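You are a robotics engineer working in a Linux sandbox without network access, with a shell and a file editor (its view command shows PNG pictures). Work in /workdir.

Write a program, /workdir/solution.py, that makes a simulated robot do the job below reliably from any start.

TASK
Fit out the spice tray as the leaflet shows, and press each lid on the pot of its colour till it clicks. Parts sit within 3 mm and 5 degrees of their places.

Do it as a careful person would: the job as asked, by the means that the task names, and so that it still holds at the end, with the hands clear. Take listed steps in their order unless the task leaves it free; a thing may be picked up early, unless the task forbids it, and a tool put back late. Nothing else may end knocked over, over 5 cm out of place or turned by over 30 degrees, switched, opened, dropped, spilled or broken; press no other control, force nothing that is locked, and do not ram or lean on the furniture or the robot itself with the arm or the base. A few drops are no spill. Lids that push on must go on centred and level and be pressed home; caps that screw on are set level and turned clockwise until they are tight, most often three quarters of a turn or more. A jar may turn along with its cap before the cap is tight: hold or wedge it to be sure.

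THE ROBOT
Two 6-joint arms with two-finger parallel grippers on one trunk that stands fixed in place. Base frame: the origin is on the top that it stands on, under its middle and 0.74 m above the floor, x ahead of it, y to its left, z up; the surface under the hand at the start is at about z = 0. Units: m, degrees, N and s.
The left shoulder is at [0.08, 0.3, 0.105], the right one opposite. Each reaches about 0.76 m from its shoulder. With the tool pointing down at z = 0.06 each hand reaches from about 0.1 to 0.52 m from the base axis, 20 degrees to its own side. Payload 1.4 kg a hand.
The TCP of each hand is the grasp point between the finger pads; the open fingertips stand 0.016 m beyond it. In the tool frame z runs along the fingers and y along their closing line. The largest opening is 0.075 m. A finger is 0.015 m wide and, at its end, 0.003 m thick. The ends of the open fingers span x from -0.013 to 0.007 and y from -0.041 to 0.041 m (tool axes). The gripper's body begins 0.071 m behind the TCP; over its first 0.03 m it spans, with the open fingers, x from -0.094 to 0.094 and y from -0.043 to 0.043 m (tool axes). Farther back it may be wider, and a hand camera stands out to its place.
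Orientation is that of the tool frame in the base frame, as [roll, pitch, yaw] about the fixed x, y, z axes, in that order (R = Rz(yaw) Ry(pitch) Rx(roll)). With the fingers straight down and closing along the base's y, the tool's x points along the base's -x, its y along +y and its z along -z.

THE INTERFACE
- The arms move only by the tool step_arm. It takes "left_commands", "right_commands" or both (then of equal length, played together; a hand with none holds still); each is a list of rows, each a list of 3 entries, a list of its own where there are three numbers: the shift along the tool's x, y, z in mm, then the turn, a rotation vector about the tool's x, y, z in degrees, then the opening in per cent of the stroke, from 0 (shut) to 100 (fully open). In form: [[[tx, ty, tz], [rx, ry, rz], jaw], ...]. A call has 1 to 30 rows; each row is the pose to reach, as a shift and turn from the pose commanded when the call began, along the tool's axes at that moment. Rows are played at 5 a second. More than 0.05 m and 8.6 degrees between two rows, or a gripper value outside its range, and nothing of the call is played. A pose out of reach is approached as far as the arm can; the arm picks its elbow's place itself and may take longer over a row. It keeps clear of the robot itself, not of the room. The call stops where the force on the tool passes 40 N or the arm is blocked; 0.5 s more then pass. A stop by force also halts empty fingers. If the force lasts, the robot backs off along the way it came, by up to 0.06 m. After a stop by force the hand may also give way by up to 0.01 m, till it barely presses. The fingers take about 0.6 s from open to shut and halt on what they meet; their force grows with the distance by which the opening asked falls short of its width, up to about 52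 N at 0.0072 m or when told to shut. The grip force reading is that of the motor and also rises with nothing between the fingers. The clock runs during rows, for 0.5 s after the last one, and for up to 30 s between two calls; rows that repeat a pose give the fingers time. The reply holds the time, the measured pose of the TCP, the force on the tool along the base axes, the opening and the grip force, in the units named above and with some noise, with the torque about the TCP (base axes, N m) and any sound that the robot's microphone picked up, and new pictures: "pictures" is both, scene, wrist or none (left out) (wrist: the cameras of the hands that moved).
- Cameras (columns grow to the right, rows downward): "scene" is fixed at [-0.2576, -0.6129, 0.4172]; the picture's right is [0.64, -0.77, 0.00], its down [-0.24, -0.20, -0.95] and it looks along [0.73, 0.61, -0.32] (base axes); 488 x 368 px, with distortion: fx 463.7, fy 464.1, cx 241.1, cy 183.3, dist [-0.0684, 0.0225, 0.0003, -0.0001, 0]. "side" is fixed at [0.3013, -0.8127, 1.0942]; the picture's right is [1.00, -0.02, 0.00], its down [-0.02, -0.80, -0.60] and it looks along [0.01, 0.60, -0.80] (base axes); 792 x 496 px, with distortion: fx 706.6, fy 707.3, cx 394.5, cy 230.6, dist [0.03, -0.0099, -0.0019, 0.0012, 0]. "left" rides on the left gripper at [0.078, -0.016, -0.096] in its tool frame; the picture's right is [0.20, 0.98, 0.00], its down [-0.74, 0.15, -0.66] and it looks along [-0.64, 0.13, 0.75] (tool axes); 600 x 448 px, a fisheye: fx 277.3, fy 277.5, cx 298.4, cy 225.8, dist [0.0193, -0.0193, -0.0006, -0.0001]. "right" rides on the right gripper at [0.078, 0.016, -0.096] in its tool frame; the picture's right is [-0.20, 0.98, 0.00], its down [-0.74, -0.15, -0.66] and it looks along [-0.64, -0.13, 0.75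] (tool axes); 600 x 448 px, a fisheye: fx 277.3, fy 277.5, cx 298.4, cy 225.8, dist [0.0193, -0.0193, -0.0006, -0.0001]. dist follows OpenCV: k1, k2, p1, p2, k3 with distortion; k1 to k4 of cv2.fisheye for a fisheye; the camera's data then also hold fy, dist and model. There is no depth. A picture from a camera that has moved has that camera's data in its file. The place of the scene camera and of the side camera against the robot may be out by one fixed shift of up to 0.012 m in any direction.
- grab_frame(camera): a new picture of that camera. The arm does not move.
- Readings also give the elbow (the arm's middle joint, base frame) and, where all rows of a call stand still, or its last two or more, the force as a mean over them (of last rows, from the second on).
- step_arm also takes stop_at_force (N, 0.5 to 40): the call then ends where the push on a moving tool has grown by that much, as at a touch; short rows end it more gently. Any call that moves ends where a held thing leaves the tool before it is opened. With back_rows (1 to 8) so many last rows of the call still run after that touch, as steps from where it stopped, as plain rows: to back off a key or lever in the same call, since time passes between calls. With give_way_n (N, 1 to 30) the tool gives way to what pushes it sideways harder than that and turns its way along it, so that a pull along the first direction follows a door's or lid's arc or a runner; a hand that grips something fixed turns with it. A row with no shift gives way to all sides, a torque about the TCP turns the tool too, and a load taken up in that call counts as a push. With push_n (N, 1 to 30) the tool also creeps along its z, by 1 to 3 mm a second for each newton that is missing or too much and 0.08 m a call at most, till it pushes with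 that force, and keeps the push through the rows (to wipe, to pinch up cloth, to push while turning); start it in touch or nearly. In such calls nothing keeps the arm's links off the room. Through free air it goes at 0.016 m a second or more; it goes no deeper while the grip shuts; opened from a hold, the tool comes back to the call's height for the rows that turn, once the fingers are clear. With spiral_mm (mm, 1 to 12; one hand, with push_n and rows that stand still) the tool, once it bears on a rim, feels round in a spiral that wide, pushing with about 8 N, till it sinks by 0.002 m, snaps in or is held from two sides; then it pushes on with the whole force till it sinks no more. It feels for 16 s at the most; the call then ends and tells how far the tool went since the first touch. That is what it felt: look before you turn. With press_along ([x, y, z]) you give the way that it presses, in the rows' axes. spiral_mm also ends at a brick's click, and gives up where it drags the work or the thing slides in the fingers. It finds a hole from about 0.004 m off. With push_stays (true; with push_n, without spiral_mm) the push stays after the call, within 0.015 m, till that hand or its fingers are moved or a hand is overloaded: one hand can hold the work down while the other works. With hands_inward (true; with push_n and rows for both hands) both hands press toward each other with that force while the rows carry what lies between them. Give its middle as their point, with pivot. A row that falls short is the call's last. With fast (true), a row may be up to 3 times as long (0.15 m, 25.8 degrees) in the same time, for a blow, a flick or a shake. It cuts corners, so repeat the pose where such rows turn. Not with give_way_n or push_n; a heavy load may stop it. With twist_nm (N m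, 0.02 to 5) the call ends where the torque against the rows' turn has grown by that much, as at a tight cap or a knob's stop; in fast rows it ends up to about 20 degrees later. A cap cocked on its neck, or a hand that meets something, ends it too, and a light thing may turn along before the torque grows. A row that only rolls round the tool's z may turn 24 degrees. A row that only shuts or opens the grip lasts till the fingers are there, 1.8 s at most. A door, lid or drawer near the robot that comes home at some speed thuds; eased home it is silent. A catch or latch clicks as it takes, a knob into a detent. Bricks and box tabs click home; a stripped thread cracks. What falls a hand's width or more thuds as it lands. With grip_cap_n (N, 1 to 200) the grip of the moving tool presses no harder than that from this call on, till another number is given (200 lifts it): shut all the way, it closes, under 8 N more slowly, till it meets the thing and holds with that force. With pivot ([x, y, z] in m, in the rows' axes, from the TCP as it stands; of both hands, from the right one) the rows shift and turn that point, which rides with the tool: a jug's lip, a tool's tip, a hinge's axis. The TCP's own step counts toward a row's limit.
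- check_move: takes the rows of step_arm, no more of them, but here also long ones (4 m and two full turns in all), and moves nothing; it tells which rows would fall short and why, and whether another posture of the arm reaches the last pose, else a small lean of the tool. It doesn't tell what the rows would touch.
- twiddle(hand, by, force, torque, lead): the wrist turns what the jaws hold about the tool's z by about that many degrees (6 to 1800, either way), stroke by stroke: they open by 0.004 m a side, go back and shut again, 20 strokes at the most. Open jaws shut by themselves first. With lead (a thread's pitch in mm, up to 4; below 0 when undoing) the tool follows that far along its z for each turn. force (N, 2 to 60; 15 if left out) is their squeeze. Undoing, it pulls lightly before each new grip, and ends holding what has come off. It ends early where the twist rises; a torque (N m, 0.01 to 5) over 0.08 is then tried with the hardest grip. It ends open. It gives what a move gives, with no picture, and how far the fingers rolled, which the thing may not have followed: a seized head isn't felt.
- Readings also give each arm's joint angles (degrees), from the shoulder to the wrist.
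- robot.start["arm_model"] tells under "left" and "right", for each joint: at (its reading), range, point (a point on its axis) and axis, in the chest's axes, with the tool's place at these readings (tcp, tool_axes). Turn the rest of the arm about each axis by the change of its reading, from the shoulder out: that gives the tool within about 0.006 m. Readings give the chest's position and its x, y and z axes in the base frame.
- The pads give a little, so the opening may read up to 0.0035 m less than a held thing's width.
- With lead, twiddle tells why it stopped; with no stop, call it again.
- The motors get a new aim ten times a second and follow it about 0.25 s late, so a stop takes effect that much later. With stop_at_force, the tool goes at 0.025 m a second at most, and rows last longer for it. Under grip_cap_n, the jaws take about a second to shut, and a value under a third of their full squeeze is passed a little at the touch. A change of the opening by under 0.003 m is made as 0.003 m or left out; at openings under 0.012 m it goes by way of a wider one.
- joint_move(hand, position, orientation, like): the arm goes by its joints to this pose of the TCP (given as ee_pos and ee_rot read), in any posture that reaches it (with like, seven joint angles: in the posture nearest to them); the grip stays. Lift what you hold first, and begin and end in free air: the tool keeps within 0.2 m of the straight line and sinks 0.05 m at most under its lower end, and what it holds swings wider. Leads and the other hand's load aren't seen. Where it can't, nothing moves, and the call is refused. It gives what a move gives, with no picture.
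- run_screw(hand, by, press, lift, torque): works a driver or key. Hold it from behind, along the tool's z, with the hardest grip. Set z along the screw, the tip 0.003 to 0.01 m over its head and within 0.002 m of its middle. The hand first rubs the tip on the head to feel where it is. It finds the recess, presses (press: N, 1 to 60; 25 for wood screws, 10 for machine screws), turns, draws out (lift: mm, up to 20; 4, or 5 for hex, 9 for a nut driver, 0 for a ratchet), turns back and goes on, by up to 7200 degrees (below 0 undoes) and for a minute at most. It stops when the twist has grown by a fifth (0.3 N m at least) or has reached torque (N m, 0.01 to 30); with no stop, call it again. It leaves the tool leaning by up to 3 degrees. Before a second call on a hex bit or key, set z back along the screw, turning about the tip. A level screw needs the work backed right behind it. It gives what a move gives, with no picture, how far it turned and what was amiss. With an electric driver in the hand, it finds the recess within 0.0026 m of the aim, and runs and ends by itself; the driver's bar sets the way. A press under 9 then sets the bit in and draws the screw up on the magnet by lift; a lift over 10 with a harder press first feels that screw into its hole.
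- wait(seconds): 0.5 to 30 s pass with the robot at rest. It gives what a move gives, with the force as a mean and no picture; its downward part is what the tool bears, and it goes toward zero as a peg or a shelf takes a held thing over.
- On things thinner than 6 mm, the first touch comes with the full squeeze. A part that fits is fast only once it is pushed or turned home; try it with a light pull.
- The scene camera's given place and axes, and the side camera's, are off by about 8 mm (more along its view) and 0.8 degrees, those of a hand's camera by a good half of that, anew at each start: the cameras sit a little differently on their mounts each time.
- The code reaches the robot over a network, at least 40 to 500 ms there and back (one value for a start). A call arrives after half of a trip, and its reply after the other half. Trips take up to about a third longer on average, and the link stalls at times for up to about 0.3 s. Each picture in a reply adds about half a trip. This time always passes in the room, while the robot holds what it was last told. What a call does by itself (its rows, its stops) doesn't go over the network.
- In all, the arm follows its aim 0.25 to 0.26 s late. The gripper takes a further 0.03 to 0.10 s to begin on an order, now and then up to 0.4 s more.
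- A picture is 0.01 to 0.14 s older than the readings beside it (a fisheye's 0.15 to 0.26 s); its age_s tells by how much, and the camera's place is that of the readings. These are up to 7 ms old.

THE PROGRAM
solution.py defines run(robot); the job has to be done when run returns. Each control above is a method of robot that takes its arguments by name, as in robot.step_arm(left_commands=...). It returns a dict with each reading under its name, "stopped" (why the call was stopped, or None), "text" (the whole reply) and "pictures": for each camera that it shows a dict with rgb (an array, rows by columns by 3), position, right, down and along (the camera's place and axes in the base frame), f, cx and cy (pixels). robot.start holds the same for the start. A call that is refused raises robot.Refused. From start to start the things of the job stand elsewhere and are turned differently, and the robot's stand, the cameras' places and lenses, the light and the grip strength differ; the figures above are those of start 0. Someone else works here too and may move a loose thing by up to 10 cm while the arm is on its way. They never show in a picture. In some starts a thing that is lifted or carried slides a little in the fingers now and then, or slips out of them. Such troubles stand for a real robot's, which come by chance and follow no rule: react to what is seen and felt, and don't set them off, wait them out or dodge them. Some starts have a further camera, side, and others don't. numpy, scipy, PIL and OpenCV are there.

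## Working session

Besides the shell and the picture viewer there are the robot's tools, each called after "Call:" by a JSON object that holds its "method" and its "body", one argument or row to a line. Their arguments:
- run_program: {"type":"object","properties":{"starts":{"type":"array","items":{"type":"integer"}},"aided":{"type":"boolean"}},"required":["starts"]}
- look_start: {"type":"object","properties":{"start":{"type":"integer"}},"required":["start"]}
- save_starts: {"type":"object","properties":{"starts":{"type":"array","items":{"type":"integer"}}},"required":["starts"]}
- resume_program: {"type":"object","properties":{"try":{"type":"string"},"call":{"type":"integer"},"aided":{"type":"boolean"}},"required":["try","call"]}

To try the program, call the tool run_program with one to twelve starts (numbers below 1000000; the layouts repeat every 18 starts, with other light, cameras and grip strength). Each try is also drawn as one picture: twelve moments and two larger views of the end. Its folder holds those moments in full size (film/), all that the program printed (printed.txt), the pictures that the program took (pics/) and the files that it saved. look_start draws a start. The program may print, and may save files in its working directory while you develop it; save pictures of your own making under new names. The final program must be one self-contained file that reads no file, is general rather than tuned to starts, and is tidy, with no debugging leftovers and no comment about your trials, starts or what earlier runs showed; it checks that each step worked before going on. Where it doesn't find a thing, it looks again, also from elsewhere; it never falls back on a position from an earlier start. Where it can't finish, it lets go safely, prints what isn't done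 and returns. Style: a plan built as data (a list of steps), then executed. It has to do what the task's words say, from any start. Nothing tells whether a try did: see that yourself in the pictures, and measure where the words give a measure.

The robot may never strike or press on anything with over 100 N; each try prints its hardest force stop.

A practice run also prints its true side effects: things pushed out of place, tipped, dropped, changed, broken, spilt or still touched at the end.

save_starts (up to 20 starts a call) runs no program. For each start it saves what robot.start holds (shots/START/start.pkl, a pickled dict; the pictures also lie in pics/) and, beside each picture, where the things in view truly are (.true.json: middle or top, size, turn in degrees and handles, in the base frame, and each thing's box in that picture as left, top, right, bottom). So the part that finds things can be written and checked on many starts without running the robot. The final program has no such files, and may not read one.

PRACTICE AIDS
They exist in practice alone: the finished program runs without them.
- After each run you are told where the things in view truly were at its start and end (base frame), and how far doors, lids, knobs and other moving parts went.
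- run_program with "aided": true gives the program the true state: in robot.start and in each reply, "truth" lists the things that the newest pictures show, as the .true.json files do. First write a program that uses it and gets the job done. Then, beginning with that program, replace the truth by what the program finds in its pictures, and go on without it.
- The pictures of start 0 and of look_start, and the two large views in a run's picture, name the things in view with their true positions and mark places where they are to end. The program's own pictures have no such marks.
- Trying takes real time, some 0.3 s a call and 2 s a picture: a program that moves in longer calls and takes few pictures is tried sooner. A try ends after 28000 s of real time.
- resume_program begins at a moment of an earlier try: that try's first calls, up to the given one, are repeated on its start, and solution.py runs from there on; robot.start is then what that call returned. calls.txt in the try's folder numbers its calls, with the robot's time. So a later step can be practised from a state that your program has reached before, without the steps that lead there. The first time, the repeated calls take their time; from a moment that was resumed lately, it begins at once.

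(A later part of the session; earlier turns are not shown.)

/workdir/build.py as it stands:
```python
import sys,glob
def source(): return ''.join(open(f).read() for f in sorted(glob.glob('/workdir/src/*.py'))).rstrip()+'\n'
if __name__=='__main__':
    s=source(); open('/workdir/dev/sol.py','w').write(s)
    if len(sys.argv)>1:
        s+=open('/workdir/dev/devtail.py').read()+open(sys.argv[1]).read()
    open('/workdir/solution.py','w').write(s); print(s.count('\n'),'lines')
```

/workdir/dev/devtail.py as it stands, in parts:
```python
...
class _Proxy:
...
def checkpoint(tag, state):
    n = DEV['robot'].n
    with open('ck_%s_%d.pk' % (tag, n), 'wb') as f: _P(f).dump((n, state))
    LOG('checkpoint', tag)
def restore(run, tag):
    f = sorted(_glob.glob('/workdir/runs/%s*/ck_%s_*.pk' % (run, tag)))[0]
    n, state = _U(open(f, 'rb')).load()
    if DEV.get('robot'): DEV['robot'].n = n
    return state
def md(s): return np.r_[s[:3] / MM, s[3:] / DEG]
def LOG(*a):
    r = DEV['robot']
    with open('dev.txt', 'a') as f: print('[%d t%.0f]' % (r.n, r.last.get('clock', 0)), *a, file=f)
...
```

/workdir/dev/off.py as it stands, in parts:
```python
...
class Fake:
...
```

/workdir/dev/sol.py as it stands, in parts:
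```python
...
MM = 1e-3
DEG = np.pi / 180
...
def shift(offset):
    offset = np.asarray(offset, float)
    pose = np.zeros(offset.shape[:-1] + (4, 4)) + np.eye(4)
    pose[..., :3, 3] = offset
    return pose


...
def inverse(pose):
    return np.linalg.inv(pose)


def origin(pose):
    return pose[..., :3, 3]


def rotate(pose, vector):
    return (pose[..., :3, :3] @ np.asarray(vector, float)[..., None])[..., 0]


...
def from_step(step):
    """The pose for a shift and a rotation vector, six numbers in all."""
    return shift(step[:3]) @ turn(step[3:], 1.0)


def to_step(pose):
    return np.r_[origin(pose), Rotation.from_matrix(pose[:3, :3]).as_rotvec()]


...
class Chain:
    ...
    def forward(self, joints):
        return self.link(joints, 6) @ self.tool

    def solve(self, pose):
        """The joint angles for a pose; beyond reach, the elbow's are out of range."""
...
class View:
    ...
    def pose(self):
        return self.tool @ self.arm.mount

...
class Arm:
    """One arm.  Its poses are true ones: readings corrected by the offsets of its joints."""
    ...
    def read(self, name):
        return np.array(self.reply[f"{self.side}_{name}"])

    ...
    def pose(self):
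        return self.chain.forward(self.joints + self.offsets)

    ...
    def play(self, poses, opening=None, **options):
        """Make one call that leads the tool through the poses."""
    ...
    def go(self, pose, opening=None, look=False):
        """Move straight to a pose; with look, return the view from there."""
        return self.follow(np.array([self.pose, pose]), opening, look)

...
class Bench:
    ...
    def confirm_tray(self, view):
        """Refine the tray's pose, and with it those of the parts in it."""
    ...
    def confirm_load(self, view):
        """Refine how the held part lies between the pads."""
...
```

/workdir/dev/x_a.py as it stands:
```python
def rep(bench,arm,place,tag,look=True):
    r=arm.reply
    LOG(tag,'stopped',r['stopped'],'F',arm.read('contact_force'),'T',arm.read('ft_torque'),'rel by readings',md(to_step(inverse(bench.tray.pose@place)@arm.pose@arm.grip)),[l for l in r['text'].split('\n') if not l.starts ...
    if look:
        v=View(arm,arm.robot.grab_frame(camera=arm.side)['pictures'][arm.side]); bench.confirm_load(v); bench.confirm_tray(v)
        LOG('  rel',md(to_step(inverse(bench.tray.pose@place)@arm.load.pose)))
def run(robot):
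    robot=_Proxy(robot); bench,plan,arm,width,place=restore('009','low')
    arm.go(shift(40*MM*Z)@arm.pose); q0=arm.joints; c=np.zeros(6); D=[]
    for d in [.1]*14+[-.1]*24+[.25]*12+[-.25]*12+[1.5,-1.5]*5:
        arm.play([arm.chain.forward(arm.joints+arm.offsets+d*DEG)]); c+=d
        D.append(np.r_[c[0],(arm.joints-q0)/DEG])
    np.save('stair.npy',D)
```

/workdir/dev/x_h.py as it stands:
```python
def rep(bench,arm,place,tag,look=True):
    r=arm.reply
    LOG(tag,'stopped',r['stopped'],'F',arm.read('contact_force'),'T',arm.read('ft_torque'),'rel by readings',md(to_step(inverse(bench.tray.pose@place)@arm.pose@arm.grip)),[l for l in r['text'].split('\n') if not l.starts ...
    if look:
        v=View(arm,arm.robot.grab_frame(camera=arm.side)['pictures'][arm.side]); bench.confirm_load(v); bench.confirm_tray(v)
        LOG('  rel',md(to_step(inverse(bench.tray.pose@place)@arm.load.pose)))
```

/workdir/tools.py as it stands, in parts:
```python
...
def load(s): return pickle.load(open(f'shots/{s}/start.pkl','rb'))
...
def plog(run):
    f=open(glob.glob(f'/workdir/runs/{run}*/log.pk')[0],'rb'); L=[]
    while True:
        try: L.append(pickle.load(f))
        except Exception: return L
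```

Call:
{"method": "resume_program", "body": {
  "try": "009_start0",
  "call": 26
}}

```text
start 0: the program ran to its end; ended at 123 s after 73 calls; force stops 0; side effects: spice long is still touched; picture: runs/012_start0/film.png
truly, at the start (base frame, m): spice tray middle [0.348, -0.04, 0.018], turned -90.0 degrees; long divider middle [0.446, 0.205, 0.032], turned -90.0 degrees; short divider middle [0.403, 0.205, 0.032], turned -90.0 degrees; short divider middle [0.489, 0.205, 0.032], turned -90.0 degrees; red spice pot middle [0.332, -0.187, 0.039], turned 176.0 degrees; yellow spice pot middle [0.489, -0.358, 0.039], turned 177.0 degrees; green spice pot middle [0.235, -0.241, 0.021], turned 114.0 degrees; blue spice pot middle [0.347, -0.399, 0.039], turned 8.0 degrees; orange spice pot middle [0.3, -0.338, 0.039], turned 162.0 degrees; black spice pot middle [0.373, -0.248, 0.039], turned -83.0 degrees; red pot lid middle [0.348, 0.091, 0.03], turned 81.0 degrees; yellow pot lid middle [0.231, 0.095, 0.03], turned 169.0 degrees; green pot lid middle [0.465, 0.056, 0.012], turned -142.0 degrees; blue pot lid middle [0.369, 0.311, 0.03], turned -132.0 degrees; orange pot lid middle [0.27, 0.297, 0.03], turned -104.0 degrees; black pot lid middle [0.236, 0.217, 0.03], turned 63.0 degrees
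truly, at the end (base frame, m): spice tray middle [0.348, -0.04, 0.018], turned -90.0 degrees; long divider middle [0.359, -0.039, 0.094], turned -90.0 degrees; short divider middle [0.489, 0.205, 0.032], turned -90.0 degrees; red spice pot middle [0.332, -0.187, 0.039], turned 176.0 degrees; yellow spice pot middle [0.489, -0.358, 0.039], turned 177.0 degrees; green spice pot middle [0.235, -0.241, 0.021], turned 114.0 degrees; blue spice pot middle [0.347, -0.399, 0.039], turned 8.0 degrees; orange spice pot middle [0.3, -0.338, 0.039], turned 162.0 degrees; black spice pot middle [0.373, -0.248, 0.039], turned -83.0 degrees; red pot lid middle [0.348, 0.091, 0.03], turned 81.0 degrees; yellow pot lid middle [0.231, 0.095, 0.03], turned 170.0 degrees; green pot lid middle [0.465, 0.056, 0.012], turned -142.0 degrees; blue pot lid middle [0.369, 0.311, 0.03], turned -132.0 degrees; orange pot lid middle [0.27, 0.297, 0.03], turned -104.0 degrees; black pot lid middle [0.236, 0.217, 0.03], turned 63.0 degrees; spice lid board middle [0.368, 0.205, 0.014], turned -90.0 degrees
```

```bash
cd /workdir && python -c "
import numpy as np; np.set_printoptions(precision=2,suppress=True)
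D=np.load('runs/012_start0/stair.npy')
try:
    import matplotlib; print('mpl')
except Exception as e: print(e)
for r in D: print('%5.2f'%r[0],' '.join('%5.2f'%x for x in r[1:]-r[0]))"
```

```text
No module named 'matplotlib'
 0.10 -0.09  0.05 -0.09 -0.33 -0.02 -0.08
 0.20 -0.19 -0.01 -0.21 -0.30 -0.13 -0.20
 0.30 -0.13  0.54 -0.65  0.17  0.12 -0.33
 0.40 -0.13  0.56 -0.63  0.13  0.13  0.14
 0.50 -0.23  0.57 -0.61 -0.01 -0.05  0.11
 0.60 -0.18  0.43  0.11 -0.53 -0.11  0.03
 0.70 -0.08  0.48 -0.29 -0.02  0.19  0.09
 0.80 -0.16  0.49 -0.54  0.04  0.08  0.00
 0.90 -0.36  0.52 -0.60  0.21 -0.07 -0.23
 1.00 -0.33  0.22  0.31 -0.50 -0.11 -0.22
 1.10 -0.22  0.61 -0.65  0.29  0.11 -0.14
 1.20 -0.29  0.34  0.13 -0.38 -0.00 -0.22
 1.30 -0.41  0.25  0.33 -0.51 -0.13 -0.36
 1.40 -0.32  0.22 -0.18  0.04  0.17 -0.28
 1.30 -0.23  0.66 -1.01  0.52  0.22 -0.18
 1.20 -0.12  0.65 -0.44  0.05  0.42 -0.06
 1.10 -0.19  0.45  0.19 -0.20  0.03 -0.02
 1.00  0.08  0.71 -0.70  0.39  0.23  0.07
 0.90  0.01  0.72 -0.33  0.09  0.28  0.12
 0.80  0.09  0.77 -0.14  0.02  0.40  0.30
 0.70 -0.23  0.62  0.03 -0.30 -0.04  0.03
 0.60 -0.11  0.88 -0.74  0.37  0.07  0.15
 0.50 -0.08  0.90 -0.49  0.05  0.28  0.32
 0.40 -0.01  0.86 -0.52  0.03  0.38  0.02
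 0.30 -0.03  0.71 -0.18 -0.15  0.20 -0.07
 0.20 -0.13  0.86 -0.31  0.12  0.16  0.03
 0.10 -0.16  0.66  0.02 -0.32  0.22 -0.03
 0.00 -0.04  0.77 -0.50  0.18  0.41  0.11
-0.10 -0.15  0.85 -0.63  0.16  0.16  0.05
-0.20 -0.09  0.86 -0.46  0.28  0.27  0.20
-0.30  0.02  0.56 -0.04 -0.11  0.42  0.38
-0.40  0.08  0.69 -0.52  0.48  0.43  0.35
-0.50  0.11  0.42 -0.03  0.09  0.13 -0.06
-0.60  0.07  0.54 -0.14  0.18  0.31  0.02
-0.70  0.10  0.67 -0.06  0.20  0.34  0.07
-0.80  0.11  0.24  0.62 -0.38  0.40  0.16
-0.90 -0.06  0.45 -0.19  0.22  0.07  0.14
-1.00 -0.10  0.19  0.68 -0.35  0.17  0.14
-0.75 -0.24 -0.02  0.29 -0.16 -0.00  0.05
-0.50 -0.19 -0.30  1.10 -0.80  0.23 -0.09
-0.25 -0.36 -0.30  0.59 -0.34 -0.05 -0.26
 0.00 -0.38  0.02  0.39 -0.06  0.20 -0.51
 0.25 -0.43 -0.24  0.39 -0.28 -0.05 -0.59
 0.50 -0.26 -0.42  0.75 -0.33  0.20 -0.22
 0.75 -0.41 -0.08  0.37 -0.26 -0.19 -0.54
 1.00 -0.39  0.29 -0.18  0.23 -0.16 -0.50
 1.25 -0.41  0.10 -0.11 -0.06 -0.05 -0.24
 1.50 -0.62 -0.21  0.54 -0.44 -0.22 -0.40
 1.75 -0.51 -0.27  0.52  0.04 -0.16 -0.45
 2.00 -0.32 -0.38  0.98 -0.59  0.12 -0.36
 1.75 -0.34 -0.07  0.50 -0.07 -0.09 -0.27
 1.50 -0.17 -0.07  0.43 -0.31  0.20 -0.05
 1.25 -0.18  0.19  0.33  0.04 -0.03 -0.05
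 1.00 -0.09  0.27  0.34  0.01  0.28  0.08
 0.75 -0.26  0.17  0.72 -0.04  0.07  0.05
 0.50 -0.23  0.02  1.08 -0.33  0.07 -0.16
 0.25 -0.24 -0.13  1.01 -0.34  0.24 -0.08
 0.00 -0.24 -0.02  0.91 -0.26  0.02 -0.01
-0.25 -0.11  0.23  0.42  0.18  0.31  0.18
-0.50 -0.31  0.01  0.67 -0.14  0.23  0.11
-0.75 -0.31 -0.29  1.34 -0.50  0.08 -0.18
-1.00 -0.21  0.03  1.30 -0.38  0.28  0.07
 0.50 -0.66 -0.81  1.08 -0.58 -0.05 -0.78
-1.00 -0.00 -0.10  1.36 -0.44  0.43  0.09
 0.50 -0.68 -1.18  1.82 -1.12  0.01 -0.39
-1.00 -0.36 -0.61  2.34 -1.11  0.19 -0.13
 0.50 -0.58 -0.92  1.88 -1.04  0.00 -0.82
-1.00 -0.31 -0.51  2.31 -0.95  0.38 -0.21
 0.50 -0.34 -1.09  1.68 -0.97  0.35 -0.45
-1.00 -0.31 -0.07  1.30 -0.47  0.17 -0.20
 0.50 -0.49 -0.99  1.35 -0.90  0.23 -0.30
-1.00 -0.24 -0.18  2.26 -0.93  0.65 -0.19
```

```bash
cd /workdir && cat > dev/t_stair.py <<'EOF'
from off import *
L=plog(sys.argv[1]); a=Arm(Fake(load(0)),'left'); a.reply=L[0][2]; C=a.read_pose; R0=C; E=[]
for n,kw,r in L[1:]:
    if n!='step_arm': continue
    row=kw['left_commands'][-1]; C=C@from_step(np.r_[np.array(row[0])*MM,np.array(row[1])*DEG]); a.reply=r; P=a.read_pose
    E.append(np.r_[(origin(C)-origin(R0))/MM,(origin(P)-origin(C))/MM,to_step(P@inverse(C))[3:]/DEG,a.read('contact_force'),r['clock']])
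E=np.array(E)
for e in E[:int(sys.argv[2])]: print(' '.join('%6.1f'%x for x in e[:3]),'|',' '.join('%5.1f'%x for x in e[3:6]),'|',' '.join('%5.1f'%x for x in e[6:9]),'|',' '.join('%5.1f'%x for x in e[9:]))
EOF
python dev/t_stair.py 012 80
```

```text
   0.1   -0.1   40.1 |   0.3  -0.1  -0.6 |  -0.1  -0.0   0.0 |  -0.9   1.3   0.0  63.2
  -0.8    0.3   38.9 |   1.9  -1.1  -0.5 |  -0.4  -0.2   0.0 |   0.6   0.3   0.9  64.0
  -1.8    0.6   37.8 |   2.6  -1.1   0.4 |  -0.6  -0.3  -0.0 |   0.2  -0.2  -0.3  64.9
  -2.7    1.0   36.6 |   2.6  -0.7  -1.5 |   0.0  -0.1  -0.2 |  -0.1  -0.1   0.0  65.7
  -3.7    1.4   35.5 |   2.4  -0.9  -1.8 |   0.0  -0.0   0.3 |  -1.7   2.3  -1.0  66.5
  -4.6    1.7   34.4 |   2.9  -1.1  -2.0 |  -0.2   0.0   0.3 |   2.4  -1.9  -0.1  67.3
  -5.6    2.1   33.3 |   2.4  -1.3  -4.1 |  -0.2   0.1   0.2 |   1.3  -1.1   1.4  68.1
  -6.5    2.5   32.2 |   2.0  -0.8  -2.6 |   0.1  -0.0   0.2 |   0.0   0.3  -0.4  68.9
  -7.5    2.9   31.1 |   2.7  -1.2  -1.7 |  -0.0  -0.1   0.2 |  -1.7   2.3  -1.4  69.7
  -8.4    3.2   30.0 |   3.3  -0.1  -1.6 |  -0.0   0.1   0.1 |   2.9  -3.4   1.1  70.5
  -9.3    3.6   28.9 |   2.8  -0.2  -3.4 |  -0.1   0.1   0.1 |   2.5  -3.1   1.8  71.3
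 -10.3    4.0   27.8 |   2.8  -0.5  -1.9 |   0.2   0.1   0.1 |  -1.2   2.5  -1.4  72.1
 -11.2    4.4   26.8 |   3.0  -0.5  -3.5 |  -0.0   0.0   0.1 |   2.9  -2.8   0.9  73.0
 -12.2    4.8   25.7 |   3.4  -0.1  -3.7 |  -0.1   0.1   0.0 |   0.5  -0.1   0.4  73.8
 -13.1    5.2   24.6 |   3.2   0.3  -1.1 |   0.1  -0.1   0.0 |   0.0   0.7  -0.6  74.6
 -12.2    5.0   25.7 |   3.4  -0.9  -0.7 |   0.2  -0.1   0.1 |   3.0  -3.3   1.8  75.4
 -11.3    4.7   26.7 |   3.1  -1.0  -3.0 |   0.4  -0.2   0.1 |   0.1  -1.4  -0.1  76.2
 -10.4    4.5   27.8 |   1.8  -0.6  -4.4 |   0.3   0.3   0.2 |   0.2   0.2  -0.1  77.1
  -9.5    4.3   28.8 |   1.2  -2.2  -2.3 |   0.4   0.1   0.0 |   1.5  -2.2   0.5  77.9
  -8.6    4.0   29.9 |   1.6  -1.7  -4.0 |   0.5   0.1   0.1 |   0.9  -0.5  -0.5  78.7
  -7.6    3.8   31.0 |   1.0  -1.7  -5.1 |   0.7   0.1   0.2 |   0.9   0.3   0.2  79.5
  -6.7    3.6   32.0 |   2.5  -1.6  -4.9 |   0.1   0.2   0.2 |   1.9  -2.6   0.7  80.3
  -5.8    3.4   33.1 |   2.0  -2.0  -3.4 |   0.3   0.3   0.3 |  -2.7   1.9  -2.3  81.1
  -4.9    3.1   34.2 |   2.5  -2.1  -4.6 |   0.4   0.1   0.4 |  -0.8   0.3  -0.8  81.9
  -4.0    2.9   35.3 |   2.7  -2.5  -4.2 |   0.4  -0.1   0.1 |   0.4  -1.7   0.3  82.8
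  -3.1    2.7   36.4 |   2.2  -2.5  -4.6 |   0.3   0.1  -0.0 |   3.5  -4.0   1.3  83.6
  -2.2    2.5   37.5 |   2.2  -1.6  -5.1 |   0.5   0.3   0.2 |  -1.0   0.2  -1.1  84.4
  -1.3    2.3   38.6 |   3.0  -2.0  -5.0 |   0.3   0.0   0.1 |   1.3  -1.1  -0.2  85.2
  -0.3    2.2   39.7 |   2.4  -2.2  -3.5 |   0.5  -0.0   0.2 |   0.1   0.9  -0.5  86.0
   0.6    2.0   40.8 |   2.9  -2.6  -3.6 |   0.3   0.1   0.2 |   2.4  -1.3   1.5  86.8
   1.5    1.8   42.0 |   2.0  -1.9  -4.4 |   0.6   0.3   0.3 |   0.3   0.0  -0.4  87.6
   2.4    1.6   43.1 |   1.7  -2.4  -4.0 |   0.5  -0.0   0.4 |   1.2   0.8   0.3  88.5
   3.3    1.4   44.2 |   0.9  -2.1  -2.8 |   0.7   0.1   0.3 |   0.0  -0.1  -0.4  89.3
   4.2    1.3   45.4 |   0.4  -2.9  -3.1 |   0.4   0.2  -0.2 |  -2.8   2.6  -1.4  90.4
   5.1    1.1   46.5 |   1.0  -2.4  -3.4 |   0.6   0.1  -0.0 |   0.2   0.1  -0.3  91.2
   6.0    1.0   47.7 |   0.6  -2.4  -4.7 |   0.7   0.3  -0.0 |  -1.2   0.9  -0.6  91.9
   6.9    0.8   48.8 |   0.7  -2.4  -4.4 |   0.5   0.0   0.1 |  -0.4  -0.3   0.3  92.8
   7.8    0.7   50.0 |   1.1  -2.5  -2.5 |   0.3   0.3   0.2 |  -2.3   2.8  -1.2  93.6
   8.7    0.5   51.2 |   1.2  -1.7  -4.4 |   0.4   0.2   0.2 |  -0.6   0.6  -1.4  94.4
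   6.4    1.2   48.2 |   2.0  -1.8  -1.1 |  -0.0   0.0   0.3 |   2.4  -2.3   1.2  95.2
   4.1    1.9   45.2 |   2.2  -1.6  -2.5 |   0.1  -0.2   0.1 |   2.8  -2.4   0.8  96.0
   1.7    2.6   42.3 |   2.7  -1.2  -0.3 |  -0.2  -0.1   0.1 |   0.6  -0.8   0.4  96.8
  -0.6    3.3   39.5 |   3.2  -0.3  -1.8 |   0.3  -0.0  -0.1 |  -1.6   0.3  -0.4  97.6
  -2.9    4.0   36.7 |   3.6  -1.3   0.0 |  -0.2  -0.2  -0.2 |   1.7  -2.3   0.4  98.4
  -5.3    4.8   33.9 |   2.3  -0.9  -0.2 |   0.1  -0.2   0.0 |  -2.8   3.2  -1.6  99.5
  -7.6    5.6   31.1 |   3.2  -1.8  -1.0 |  -0.2   0.0  -0.2 |  -2.1   2.8  -1.8 100.4
 -10.0    6.4   28.4 |   3.1  -1.8  -1.2 |   0.1   0.2  -0.1 |  -1.2   1.2  -0.2 101.2
 -12.3    7.3   25.8 |   3.9  -2.4  -0.3 |  -0.2  -0.1   0.1 |   1.5  -1.6   1.1 102.0
 -14.6    8.2   23.2 |   4.3  -1.2  -0.9 |  -0.3  -0.0   0.2 |   2.1  -3.5   0.8 102.8
 -17.0    9.1   20.6 |   2.7  -0.2  -0.2 |   0.0   0.2   0.0 |  -0.8   0.7  -0.9 103.6
 -19.3   10.0   18.1 |   2.8  -1.4  -1.4 |  -0.0  -0.2  -0.1 |   0.1  -0.4   0.4 104.4
 -17.0    9.3   20.6 |   2.1  -1.5  -1.5 |   0.1   0.2   0.0 |  -0.2  -0.2  -0.4 105.2
 -14.7    8.5   23.1 |   2.5  -2.8  -1.2 |   0.1  -0.2   0.1 |   2.5  -2.9   0.7 106.0
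 -12.4    7.8   25.7 |   1.3  -2.4  -2.5 |   0.3   0.3   0.1 |   0.1   1.2  -0.7 106.9
 -10.1    7.0   28.3 |   1.5  -2.3  -3.0 |   0.6   0.1   0.2 |   2.6  -3.1   1.3 107.7
  -7.8    6.4   31.0 |   1.2  -1.2  -4.0 |   0.6   0.4   0.3 |   0.7  -0.5   0.2 108.5
  -5.5    5.7   33.7 |   1.2  -1.3  -4.5 |   0.6   0.3   0.1 |  -1.6   2.5  -2.0 109.3
  -3.2    5.1   36.5 |   1.8  -1.3  -3.2 |   0.5   0.1   0.2 |  -3.2   2.5  -1.2 110.2
  -0.9    4.5   39.2 |   1.3  -1.8  -3.5 |   0.4   0.3   0.2 |  -0.2   0.2  -0.7 111.0
   1.4    3.9   42.1 |   1.0  -1.9  -3.2 |   0.8   0.3   0.3 |  -0.1  -0.3  -1.5 111.8
   3.7    3.4   44.9 |   2.3  -1.5  -2.6 |   0.5   0.1   0.4 |   1.8  -2.7   0.8 112.7
   6.0    2.8   47.8 |   1.6  -1.2  -3.4 |   0.4   0.2   0.1 |  -2.1   2.4  -1.4 113.6
   8.2    2.4   50.7 |   1.2  -1.3  -5.5 |   0.8   0.3   0.3 |  -1.1  -0.4  -0.5 114.4
  -5.6    6.3   33.7 |   4.6  -0.8   1.3 |  -0.3  -0.3  -0.1 |   3.0  -2.0   1.4 115.2
   8.3    2.6   50.8 |   0.3  -2.3  -4.9 |   0.8   0.2   0.1 |  -2.6   2.8  -1.0 116.0
  -5.5    6.5   33.7 |   4.2  -0.5   0.8 |  -0.5  -0.4   0.3 |  -0.4   0.1   0.3 116.8
   8.4    2.7   50.9 |   1.4  -0.5  -5.6 |   0.4   0.3   0.3 |   4.0  -3.7   1.1 117.7
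  -5.5    6.7   33.8 |   3.6  -0.8  -1.4 |  -0.2  -0.1  -0.2 |   2.5  -2.7   1.3 118.5
   8.4    3.0   51.0 |   1.2  -0.3  -6.3 |   0.7   0.4   0.2 |  -1.9   1.5  -2.1 119.3
  -5.4    6.9   33.9 |   2.9  -1.9   0.6 |  -0.2  -0.4  -0.0 |  -2.4   2.4  -2.2 120.1
   8.5    3.2   51.0 |   1.7  -2.0  -5.1 |   0.5   0.5   0.1 |   2.3  -2.5   0.2 121.0
  -5.3    7.1   33.8 |   3.9  -2.2   1.4 |  -0.5  -0.4   0.2 |   0.8  -1.5   1.8 121.8
   8.6    3.3   51.0 |   1.3  -0.5  -8.4 |   1.1   0.5   0.2 |   1.2  -1.2  -0.2 122.6
```

```bash
cd /workdir && cat dev/x_h.py > dev/x_a.py; cat >> dev/x_a.py <<'EOF'
def nudge(arm,frame_,steps,**kw):
    P=arm.pose; arm.play([shift(rotate(frame_,np.array(s[:3])*MM))@P for s in steps],**kw)
def run(robot):
    robot=_Proxy(robot); bench,plan,arm,width,place=restore('009','low')
    G=bench.tray.pose@place
    for k in range(3): arm.play([arm.pose]); rep(bench,arm,place,'zero',False)
    nudge(arm,G,[(0,0,-4),(0,0,-8)]); rep(bench,arm,place,'down')
    for k in range(6):
        nudge(arm,G,[(0,-.7,0),(0,-1.4,0),(0,-2,0)]); rep(bench,arm,place,'y-')
    for k in range(8):
        nudge(arm,G,[(0,.7,0),(0,1.4,0),(0,2,0)]); rep(bench,arm,place,'y+')
EOF
python build.py dev/x_a.py
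```

```text
1447 lines
```

Call:
{"method": "resume_program", "body": {
  "try": "009_start0",
  "call": 26
}}

```text
start 0: the program ran to its end; ended at 87 s after 33 calls; force stops 0; side effects: spice long is still touched; picture: runs/013_start0/film.png
truly, at the start (base frame, m): spice tray middle [0.348, -0.04, 0.018], turned -90.0 degrees; long divider middle [0.446, 0.205, 0.032], turned -90.0 degrees; short divider middle [0.403, 0.205, 0.032], turned -90.0 degrees; short divider middle [0.489, 0.205, 0.032], turned -90.0 degrees; red spice pot middle [0.332, -0.187, 0.039], turned 176.0 degrees; yellow spice pot middle [0.489, -0.358, 0.039], turned 177.0 degrees; green spice pot middle [0.235, -0.241, 0.021], turned 114.0 degrees; blue spice pot middle [0.347, -0.399, 0.039], turned 8.0 degrees; orange spice pot middle [0.3, -0.338, 0.039], turned 162.0 degrees; black spice pot middle [0.373, -0.248, 0.039], turned -83.0 degrees; red pot lid middle [0.348, 0.091, 0.03], turned 81.0 degrees; yellow pot lid middle [0.231, 0.095, 0.03], turned 169.0 degrees; green pot lid middle [0.465, 0.056, 0.012], turned -142.0 degrees; blue pot lid middle [0.369, 0.311, 0.03], turned -132.0 degrees; orange pot lid middle [0.27, 0.297, 0.03], turned -104.0 degrees; black pot lid middle [0.236, 0.217, 0.03], turned 63.0 degrees
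truly, at the end (base frame, m): spice tray middle [0.348, -0.04, 0.018], turned -90.0 degrees; long divider middle [0.35, -0.041, 0.05], turned -90.0 degrees; short divider middle [0.489, 0.205, 0.032], turned -90.0 degrees; red spice pot middle [0.332, -0.187, 0.039], turned 176.0 degrees; yellow spice pot middle [0.489, -0.358, 0.039], turned 177.0 degrees; green spice pot middle [0.235, -0.241, 0.021], turned 114.0 degrees; blue spice pot middle [0.347, -0.399, 0.039], turned 8.0 degrees; orange spice pot middle [0.3, -0.338, 0.039], turned 162.0 degrees; black spice pot middle [0.373, -0.248, 0.039], turned -83.0 degrees; red pot lid middle [0.348, 0.091, 0.03], turned 81.0 degrees; yellow pot lid middle [0.231, 0.095, 0.03], turned 170.0 degrees; green pot lid middle [0.465, 0.056, 0.012], turned -142.0 degrees; blue pot lid middle [0.369, 0.311, 0.03], turned -132.0 degrees; orange pot lid middle [0.27, 0.297, 0.03], turned -104.0 degrees; black pot lid middle [0.236, 0.217, 0.03], turned 63.0 degrees; spice lid board middle [0.368, 0.205, 0.014], turned -90.0 degrees
```

```bash
cd /workdir && grep -v "load\|tray tray" runs/013_start0/dev.txt | sed 's/stopped None//; s/T \[[^]]*\]//; s/\[\]//'
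```

```text
[27 t63] zero  F [-2.5  0.3  0.5]  rel by readings [-0.52  0.75 30.35 -0.25 -0.    0.02] 
[28 t64] zero  F [-1.6 -0.4  0.6]  rel by readings [-0.53  0.87 30.25 -0.25 -0.    0.12] 
[29 t64] zero  F [-0.6 -0.4 -0.9]  rel by readings [-0.53  0.98 30.35 -0.25 -0.    0.12] 
[30 t66] down  F [ 0.6 -1.2  4.5]  rel by readings [-0.13  1.37 29.14 -0.05 -0.2   0.05] 
[31 t0]   rel [-0.1   1.02 29.47 -0.1   0.73  0.09]
[32 t67] y-  F [ 0.6 -1.9  4.8]  rel by readings [ 0.09  0.69 29.54  0.2   0.44  0.15] 
[33 t0]   rel [-0.13  0.97 29.46  0.34  0.68  0.11]
[34 t68] y-  F [ 0.9 -1.5  4. ]  rel by readings [ 0.41 -0.07 29.77  0.54  0.48 -0.06] 
[35 t0]   rel [-0.21  0.93 29.53  0.51  0.73  0.05]
[36 t70] y-  F [0.2 0.  4.3]  rel by readings [-0.    0.72 29.53  0.51  0.73  0.05] 
[37 t0]   rel [-0.29  0.89 29.58  0.6   0.78  0.08]
[38 t72] y-  F [ 1.2 -0.9  3.2]  rel by readings [-0.16  0.83 29.64  1.08  0.78  0.08] 
[39 t0]   rel [-0.42  0.93 29.42  1.1   1.22  0.16]
[40 t73] y-  F [ 0.8 -0.6  3.2]  rel by readings [ 0.13  0.07 29.64  1.39  1.03  0.12] 
[41 t0]   rel [-0.35  0.81 29.72  1.49  0.7   0.09]
[42 t74] y-  F [ 0.9 -0.1  3.3]  rel by readings [-0.27  0.41 29.52  1.78  0.8  -0.05] 
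[43 t0]   rel [-0.27  0.57 29.34  1.83  0.84 -0.08]
[44 t76] y+  F [ 0.2 -0.8  4.6]  rel by readings [-0.79  1.21 29.15  1.83  0.84  0.02] 
[45 t0]   rel [-0.36  0.51 29.35  1.86  0.92 -0.06]
[46 t78] y+  F [-0.7  0.4  1.6]  rel by readings [-0.33  0.63 29.58  1.67  1.01  0.  ] 
[47 t0]   rel [-0.44  0.46 29.53  1.55  1.06  0.  ]
[48 t79] y+  F [-2.3  3.4  0.9]  rel by readings [-0.77  0.99 29.5   1.35  1.06  0.06] 
[49 t0]   rel [-0.43  0.36 29.45  1.44  1.26  0.11]
[50 t81] y+  F [-0.6  0.5  1.8]  rel by readings [-0.51  0.5  29.44  1.05  1.16  0.22] 
[51 t0]   rel [-0.39  0.3  29.23  0.95  1.18  0.14]
[52 t82] y+  F [-1.3  2.   2.2]  rel by readings [-0.47  0.44 29.15  0.66  1.28  0.08] 
[53 t0]   rel [-0.54  0.35 29.32  0.67  1.28  0.17]
[54 t84] y+  F [-3.8  5.   2. ]  rel by readings [-0.89  1.   29.07  0.18  1.47  0.17] 
[55 t0]   rel [-0.39  0.51 29.53  0.21  1.23  0.02]
[56 t85] y+  F [-1.2  1.1  1.9]  rel by readings [-0.37  1.22 29.53 -0.07  1.14 -0.24] 
[57 t0]   rel [-0.17  1.04 29.4  -0.32  0.89 -0.33]
[58 t87] y+  F [-2.3  1.   2. ]  rel by readings [-0.28  1.29 29.19 -0.42  0.89 -0.35] 
[59 t0]   rel [-0.19  1.14 29.4  -0.43  0.89 -0.36]
```

```bash
cd /workdir && cat > dev/t_stair2.py <<'EOF'
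from off import *
L=plog(sys.argv[1]); a=Arm(Fake(load(0)),'left'); a.reply=L[0][2]; C=a.read_pose; E=[];TAU=[];Q=[]
for n,kw,r in L[1:]:
    if n!='step_arm': continue
    row=kw['left_commands'][-1]; C=C@from_step(np.r_[np.array(row[0])*MM,np.array(row[1])*DEG]); a.reply=r; P=a.read_pose; q=a.joints
    J=np.array([np.r_[origin(a.chain.forward(q+1e-5*e))-origin(P),to_step(a.chain.forward(q+1e-5*e)@inverse(P))[3:]]/1e-5 for e in np.eye(6)])
    TAU.append(J@np.r_[a.read('contact_force'),a.read('ft_torque')]); E.append((q-a.chain.solve(C))/DEG); Q.append(q/DEG)
E=np.array(E);TAU=np.array(TAU);Q=np.array(Q)
for j in range(6):
    A=np.c_[E[:,j],np.ones(len(E)),Q[:,j]]; c=np.linalg.lstsq(A,TAU[:,j],rcond=None)[0]
    print(j,'sdE %.2f sdTau %.2f slope Nm/deg %.2f resid %.2f'%(E[:,j].std(),TAU[:,j].std(),c[0],(A@c-TAU[:,j]).std()), 'corr with sign dq %.2f'%np.corrcoef(np.sign(np.diff(Q[:,j])),TAU[1:,j])[0,1])
for k in range(40): print(' '.join('%5.2f'%x for x in (Q[k+1]-Q[k])),'|',' '.join('%5.2f'%x for x in TAU[k+1]))
EOF
python dev/t_stair2.py 012
```

```text
0 sdE 0.17 sdTau 8.96 slope Nm/deg 14.22 resid 8.61 corr with sign dq 0.03
1 sdE 0.38 sdTau 9.33 slope Nm/deg 1.37 resid 9.26 corr with sign dq 0.23
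2 sdE 0.49 sdTau 9.70 slope Nm/deg -0.64 resid 9.60 corr with sign dq -0.16
3 sdE 0.35 sdTau 9.57 slope Nm/deg 5.83 resid 9.34 corr with sign dq 0.22
4 sdE 0.18 sdTau 8.96 slope Nm/deg 6.80 resid 8.80 corr with sign dq -0.05
5 sdE 0.24 sdTau 9.04 slope Nm/deg 4.69 resid 8.92 corr with sign dq -0.05
 0.01  0.15  0.01 -0.23  0.08  0.02 | -0.15 -0.21 -0.09  0.12  0.25  0.12
 0.00  0.05 -0.03  0.13 -0.01 -0.02 | -0.78 -0.62 -0.72 -0.81 -0.74 -0.73
 0.16  0.65 -0.34  0.57  0.36 -0.03 | -0.22 -0.32 -0.32 -0.32 -0.36 -0.32
 0.10  0.12  0.13  0.05  0.11  0.57 | 10.42 10.90 11.31 11.18 10.53 10.54
-0.01  0.11  0.12 -0.03 -0.08  0.07 | -9.22 -8.93 -9.56 -9.70 -8.86 -9.07
 0.15 -0.04  0.81 -0.42  0.04  0.02 | -5.92 -6.37 -6.47 -6.18 -5.75 -5.82
 0.20  0.15 -0.30  0.60  0.40  0.16 |  1.23  1.47  1.45  1.36  1.35  1.28
 0.02  0.12 -0.15  0.17 -0.01  0.01 | 10.41 11.10 11.43 11.19 10.55 10.62
-0.10  0.12  0.04  0.27 -0.05 -0.13 | -15.48 -15.98 -16.69 -16.58 -15.55 -15.60
 0.13 -0.20  1.02 -0.61  0.06  0.12 | -14.17 -15.04 -15.54 -15.21 -14.25 -14.39
 0.21  0.49 -0.86  0.89  0.32  0.17 | 10.48 11.40 11.69 11.43 10.87 10.82
 0.03 -0.16  0.88 -0.58 -0.01  0.02 | -13.09 -13.40 -14.05 -13.95 -12.91 -13.14
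-0.02  0.01  0.30 -0.03 -0.03 -0.04 | -1.00 -1.01 -1.02 -0.93 -0.79 -0.89
 0.19  0.06 -0.40  0.65  0.40  0.18 |  2.63  3.04  3.04  2.91  2.83  2.77
-0.01  0.34 -0.94  0.38 -0.05  0.00 | -15.10 -15.86 -16.44 -16.14 -15.06 -15.30
 0.01 -0.11  0.47 -0.57  0.09  0.02 | -4.94 -5.27 -5.52 -5.58 -5.44 -5.31
-0.16 -0.30  0.53 -0.35 -0.49 -0.06 |  0.51  0.70  0.69  0.67  0.72  0.64
 0.17  0.15 -0.99  0.49  0.10 -0.01 | -9.39 -9.73 -10.18 -10.14 -9.59 -9.60
-0.17 -0.09  0.28 -0.40 -0.05 -0.05 | -2.52 -2.15 -2.42 -2.58 -2.29 -2.39
-0.02 -0.05  0.08 -0.18  0.02  0.09 | -0.01  0.30  0.27  0.31  0.56  0.38
-0.42 -0.25  0.08 -0.42 -0.54 -0.38 | -11.47 -11.87 -12.40 -12.34 -11.59 -11.60
 0.02  0.16 -0.87  0.57  0.02  0.03 | 10.52 11.15 11.40 10.95 10.03 10.30
-0.07 -0.08  0.14 -0.42  0.11  0.06 |  2.24  2.40  2.41  2.24  1.99  2.14
-0.03 -0.14 -0.13 -0.12 -0.00 -0.39 | -6.52 -6.99 -7.25 -7.24 -7.03 -6.96
-0.12 -0.25  0.24 -0.28 -0.28 -0.19 | -18.54 -19.15 -20.01 -19.89 -18.60 -18.76
-0.21  0.05 -0.22  0.16 -0.14 -0.00 |  2.33  2.54  2.52  2.27  1.96  2.16
-0.12 -0.31  0.22 -0.54 -0.04 -0.16 | -5.21 -5.04 -5.41 -5.53 -5.12 -5.17
 0.02  0.01 -0.62  0.40  0.09  0.04 |  3.35  3.85  3.89  3.79  3.73  3.60
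-0.21 -0.01 -0.23 -0.12 -0.35 -0.17 | -8.14 -8.39 -8.66 -8.40 -7.63 -7.86
-0.04 -0.10  0.07  0.02  0.01  0.05 | -0.15  0.13  0.03 -0.08  0.02  0.01
 0.02 -0.40  0.32 -0.49  0.05  0.08 |  1.29  1.76  1.78  1.84  2.14  1.81
-0.04  0.03 -0.58  0.49 -0.08 -0.13 | -0.12  0.06 -0.02 -0.12 -0.15 -0.11
-0.08 -0.37  0.39 -0.49 -0.40 -0.51 | 13.35 13.73 14.28 14.10 13.10 13.31
-0.14  0.02 -0.21 -0.01  0.08 -0.02 |  0.32  0.55  0.49  0.42  0.48  0.42
-0.07  0.03 -0.02 -0.07 -0.08 -0.05 |  4.98  5.08  5.28  5.20  4.81  4.91
-0.09 -0.53  0.58 -0.68 -0.04 -0.01 | -0.85 -1.18 -1.13 -1.05 -1.09 -0.98
-0.26  0.11 -0.90  0.50 -0.43 -0.11 | 13.43 14.02 14.57 14.45 13.61 13.74
-0.14 -0.36  0.77 -0.68 -0.00 -0.10 |  3.90  4.47  4.41  4.11  3.83  3.92
 0.11  0.04 -0.14  0.44  0.08  0.16 | -11.82 -12.17 -12.66 -12.52 -11.69 -11.85
 0.30 -0.03  1.06 -0.38  0.48  0.11 | -12.28 -12.40 -13.03 -12.99 -12.05 -12.22
```

```bash
cd /workdir && sed -i 's/q=a.joints$/q=a.joints; P=a.chain.forward(q)/' dev/t_stair2.py && python dev/t_stair2.py 012 | head -36
```

```text
0 sdE 0.17 sdTau 0.20 slope Nm/deg -0.04 resid 0.20 corr with sign dq -0.02
1 sdE 0.38 sdTau 0.42 slope Nm/deg 0.23 resid 0.41 corr with sign dq 0.15
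2 sdE 0.49 sdTau 0.74 slope Nm/deg -0.09 resid 0.73 corr with sign dq -0.19
3 sdE 0.35 sdTau 0.60 slope Nm/deg 0.38 resid 0.59 corr with sign dq 0.22
4 sdE 0.18 sdTau 0.09 slope Nm/deg -0.08 resid 0.09 corr with sign dq 0.08
5 sdE 0.24 sdTau 0.08 slope Nm/deg 0.08 resid 0.07 corr with sign dq -0.22
 0.01  0.15  0.01 -0.23  0.08  0.02 | -0.29 -0.34 -0.23 -0.01  0.12 -0.01
 0.00  0.05 -0.03  0.13 -0.01 -0.02 | -0.04  0.13  0.02 -0.06  0.01  0.02
 0.16  0.65 -0.34  0.57  0.36 -0.03 |  0.08 -0.02 -0.02 -0.02 -0.05 -0.01
 0.10  0.12  0.13  0.05  0.11  0.57 | -0.09  0.40  0.80  0.67  0.02  0.03
-0.01  0.11  0.12 -0.03 -0.08  0.07 | -0.23  0.06 -0.57 -0.71  0.13 -0.09
 0.15 -0.04  0.81 -0.42  0.04  0.02 | -0.13 -0.57 -0.68 -0.39  0.05 -0.02
 0.20  0.15 -0.30  0.60  0.40  0.16 | -0.07  0.17  0.15  0.06  0.05 -0.02
 0.02  0.12 -0.15  0.17 -0.01  0.01 | -0.13  0.56  0.90  0.65  0.01  0.08
-0.10  0.12  0.04  0.27 -0.05 -0.13 |  0.03 -0.47 -1.18 -1.07 -0.03 -0.09
 0.13 -0.20  1.02 -0.61  0.06  0.12 |  0.11 -0.76 -1.26 -0.94  0.02 -0.12
 0.21  0.49 -0.86  0.89  0.32  0.17 | -0.31  0.61  0.90  0.64  0.08  0.03
 0.03 -0.16  0.88 -0.58 -0.01  0.02 | -0.10 -0.41 -1.06 -0.95  0.08 -0.14
-0.02  0.01  0.30 -0.03 -0.03 -0.04 | -0.13 -0.14 -0.15 -0.06  0.08 -0.02
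 0.19  0.06 -0.40  0.65  0.40  0.18 | -0.17  0.24  0.24  0.11  0.03 -0.03
-0.01  0.34 -0.94  0.38 -0.05  0.00 |  0.03 -0.73 -1.31 -1.01  0.07 -0.17
 0.01 -0.11  0.47 -0.57  0.09  0.02 |  0.37  0.03 -0.21 -0.27 -0.13 -0.00
-0.16 -0.30  0.53 -0.35 -0.49 -0.06 | -0.13  0.06  0.05  0.03  0.08  0.00
 0.17  0.15 -0.99  0.49  0.10 -0.01 |  0.15 -0.19 -0.64 -0.60 -0.05 -0.06
-0.17 -0.09  0.28 -0.40 -0.05 -0.05 | -0.15  0.22 -0.06 -0.22  0.07 -0.03
-0.02 -0.05  0.08 -0.18  0.02  0.09 | -0.40 -0.09 -0.13 -0.09  0.16 -0.01
-0.42 -0.25  0.08 -0.42 -0.54 -0.38 |  0.10 -0.31 -0.83 -0.77 -0.03 -0.03
 0.02  0.16 -0.87  0.57  0.02  0.03 |  0.32  0.95  1.20  0.75 -0.17  0.11
-0.07 -0.08  0.14 -0.42  0.11  0.06 |  0.15  0.31  0.32  0.15 -0.10  0.05
-0.03 -0.14 -0.13 -0.12 -0.00 -0.39 |  0.40 -0.08 -0.34 -0.33 -0.12 -0.04
-0.12 -0.25  0.24 -0.28 -0.28 -0.19 |  0.06 -0.56 -1.41 -1.29 -0.00 -0.16
-0.21  0.05 -0.22  0.16 -0.14 -0.00 |  0.24  0.45  0.42  0.18 -0.14  0.06
-0.12 -0.31  0.22 -0.54 -0.04 -0.16 | -0.09  0.08 -0.29 -0.41  0.00 -0.05
 0.02  0.01 -0.62  0.40  0.09  0.04 | -0.28  0.22  0.26  0.16  0.10 -0.02
-0.21 -0.01 -0.23 -0.12 -0.35 -0.17 | -0.38 -0.64 -0.90 -0.64  0.13 -0.10
-0.04 -0.10  0.07  0.02  0.01  0.05 | -0.14  0.14  0.04 -0.07  0.03  0.02
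```

```bash
cd /workdir && cat dev/x_h.py > dev/x_a.py; cat >> dev/x_a.py <<'EOF'
def raw(arm,steps,**kw):
    P=arm.pose; R=inverse(P)
    arm.reply=arm.robot.step_arm(left_commands=[[rotate(R,np.array(s,float)).tolist(),[0,0,0],0] for s in steps],**kw)
    return (origin(arm.pose)-origin(P))/MM-steps[-1]
def run(robot):
    robot=_Proxy(robot); bench,plan,arm,width,place=restore('009','low')
    def series(tag,steps,n,**kw):
        t=arm.reply['clock']; E=np.array([raw(arm,np.array(steps,float),**kw) for k in range(n)])
        print(tag,'dt %.1f'%((arm.reply['clock']-t)/n),'sd',E[1:].std(0),'|',' '.join('%.1f,%.1f,%.1f'%tuple(e) for e in E))
    series('up',[(0,0,30),(0,0,60)],1)
    series('tiny',[(0,0,-.01)],7)
    series('small',[(0,0,-.3)],8)
    series('1row',[(0,0,-3)],9)
    series('up',[(0,0,30)],1)
    series('ramp',[(0,0,-.3*k) for k in range(1,11)],9)
    series('up',[(0,0,27)],1)
    series('still',[(0,0,-3)]*6,9)
    series('up',[(0,0,27)],1)
    series('saf',[(0,0,-3)],9,stop_at_force=20)
    series('up',[(0,0,27)],1)
    series('give',[(0,0,-3)],9,give_way_n=20)
EOF
python build.py dev/x_a.py
```

```text
1457 lines
```

Call:
{"method": "resume_program", "body": {
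  "try": "009_start0",
  "call": 26
}}

```text
start 0: the program ran to its end; ended at 140 s after 65 calls; force stops 0; side effects: spice long is still touched; picture: runs/014_start0/film.png
truly, at the start (base frame, m): spice tray middle [0.348, -0.04, 0.018], turned -90.0 degrees; long divider middle [0.446, 0.205, 0.032], turned -90.0 degrees; short divider middle [0.403, 0.205, 0.032], turned -90.0 degrees; short divider middle [0.489, 0.205, 0.032], turned -90.0 degrees; red spice pot middle [0.332, -0.187, 0.039], turned 176.0 degrees; yellow spice pot middle [0.489, -0.358, 0.039], turned 177.0 degrees; green spice pot middle [0.235, -0.241, 0.021], turned 114.0 degrees; blue spice pot middle [0.347, -0.399, 0.039], turned 8.0 degrees; orange spice pot middle [0.3, -0.338, 0.039], turned 162.0 degrees; black spice pot middle [0.373, -0.248, 0.039], turned -83.0 degrees; red pot lid middle [0.348, 0.091, 0.03], turned 81.0 degrees; yellow pot lid middle [0.231, 0.095, 0.03], turned 169.0 degrees; green pot lid middle [0.465, 0.056, 0.012], turned -142.0 degrees; blue pot lid middle [0.369, 0.311, 0.03], turned -132.0 degrees; orange pot lid middle [0.27, 0.297, 0.03], turned -104.0 degrees; black pot lid middle [0.236, 0.217, 0.03], turned 63.0 degrees
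truly, at the end (base frame, m): spice tray middle [0.348, -0.04, 0.018], turned -90.0 degrees; long divider middle [0.349, -0.039, 0.082], turned -90.0 degrees; short divider middle [0.489, 0.205, 0.032], turned -90.0 degrees; red spice pot middle [0.332, -0.187, 0.039], turned 176.0 degrees; yellow spice pot middle [0.489, -0.358, 0.039], turned 177.0 degrees; green spice pot middle [0.235, -0.241, 0.021], turned 114.0 degrees; blue spice pot middle [0.347, -0.399, 0.039], turned 8.0 degrees; orange spice pot middle [0.3, -0.338, 0.039], turned 162.0 degrees; black spice pot middle [0.373, -0.248, 0.039], turned -83.0 degrees; red pot lid middle [0.348, 0.091, 0.03], turned 81.0 degrees; yellow pot lid middle [0.231, 0.095, 0.03], turned 170.0 degrees; green pot lid middle [0.465, 0.056, 0.012], turned -142.0 degrees; blue pot lid middle [0.369, 0.311, 0.03], turned -132.0 degrees; orange pot lid middle [0.27, 0.297, 0.03], turned -104.0 degrees; black pot lid middle [0.236, 0.217, 0.03], turned 63.0 degrees; spice lid board middle [0.368, 0.205, 0.014], turned -90.0 degrees
  ret = _var(a, axis=axis, dtype=dtype, out=out, ddof=ddof,
  arrmean = um.true_divide(arrmean, div, out=arrmean,
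  ret = um.true_divide(
up dt 1.1 sd [nan nan nan] | 1.1,-1.1,-0.9
tiny dt 0.8 sd [0.   0.04 0.04] | 0.0,-0.1,0.3 0.0,-0.0,-0.1 -0.0,-0.1,0.0 0.0,0.0,0.0 0.0,0.0,0.0 0.0,0.0,0.0 0.0,0.0,0.0
small dt 0.8 sd [0.52 0.17 1.05] | 0.0,0.0,0.3 0.0,0.0,0.3 1.3,-0.1,-0.6 -0.2,-0.1,0.4 -0.3,0.2,-1.3 -0.1,0.4,-2.0 0.5,-0.1,1.2 -0.0,0.0,0.4
1row dt 0.8 sd [0.53 0.4  0.87] | 0.6,-0.2,-0.1 -0.5,-0.3,-1.9 -0.5,0.2,-0.5 -0.2,0.2,-0.3 0.2,0.2,-0.9 -0.1,0.7,0.5 0.6,-0.4,1.2 0.6,-0.6,-0.1 -1.0,0.3,-0.7
up dt 0.8 sd [nan nan nan] | 0.6,0.0,4.3
ramp dt 2.6 sd [0.56 0.76 0.64] | 0.2,-0.0,-1.6 -1.3,-1.0,-0.7 0.7,0.7,-0.6 0.0,0.8,-0.4 -0.3,-0.7,-0.3 -0.1,1.3,0.4 -0.1,-0.0,-0.1 0.4,-0.5,0.8 -0.3,-0.0,-1.4
up dt 0.9 sd [nan nan nan] | -0.1,0.7,2.8
still dt 1.8 sd [0.3  0.4  1.03] | -0.5,-0.1,0.1 0.4,-0.6,-1.1 -0.3,0.3,-1.6 -0.1,0.3,-0.8 -0.1,0.3,0.4 0.0,0.2,1.0 -0.4,0.3,-0.4 0.5,-0.7,1.3 -0.3,0.3,-1.2
up dt 0.8 sd [nan nan nan] | 0.4,-2.0,4.7
saf dt 0.8 sd [0.64 0.66 0.76] | 0.4,0.8,-2.3 0.1,-0.3,-1.6 0.4,0.8,0.1 -1.3,0.7,0.1 -0.1,0.7,-1.0 0.3,-1.2,0.8 0.4,-0.3,0.4 0.6,0.7,-0.8 -0.9,0.1,0.0
up dt 0.8 sd [nan nan nan] | -1.0,1.1,4.1
give dt 0.8 sd [0.38 0.43 0.9 ] | -0.1,0.2,-0.7 -0.4,0.3,-2.3 -0.2,0.4,-0.9 -0.2,0.1,-0.6 0.6,-0.8,0.8 -0.6,0.6,-0.3 0.1,0.2,0.1 -0.5,0.3,-0.1 0.2,-0.4,0.3
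```

```bash
cd /workdir && cat >> dev/x_h.py <<'EOF'
def nudge(arm,frame_,steps,**kw):
    P=arm.pose; arm.play([shift(rotate(frame_,np.array(s[:3])*MM))@P for s in steps],**kw)
def relgo(bench,arm,place,rel,tag=''):
    t=bench.tray.pose@place@from_step(np.array(rel,float)*np.repeat([MM,DEG],3))@inverse(arm.grip)
    v=arm.go(t,look=True); bench.confirm_load(v); bench.confirm_tray(v)
    r=md(to_step(inverse(bench.tray.pose@place)@arm.load.pose)); LOG('REL',tag,rel,r,'F',arm.read('contact_force'),'tray',origin(bench.tray.pose)[:2]/MM); return r
EOF
cat dev/x_h.py > dev/x_a.py; cat >> dev/x_a.py <<'EOF'
def run(robot):
    robot=_Proxy(robot); bench,plan,arm,width,place=restore('009','low')
    for y in (0,0,-.5,-.5,-1,-1,-1.5,.5,0,-.5,-1):
        arm.go(shift(14*MM*Z)@arm.pose)
        relgo(bench,arm,place,(0,y,36,0,0,0)); relgo(bench,arm,place,(0,y,32,0,0,0))
        r=relgo(bench,arm,place,(0,y,23,0,0,0),'tap')
        if r[2]<27.5: break
    checkpoint('in',(bench,plan,arm,width,place))
EOF
python build.py dev/x_a.py
```

```text
1450 lines
```

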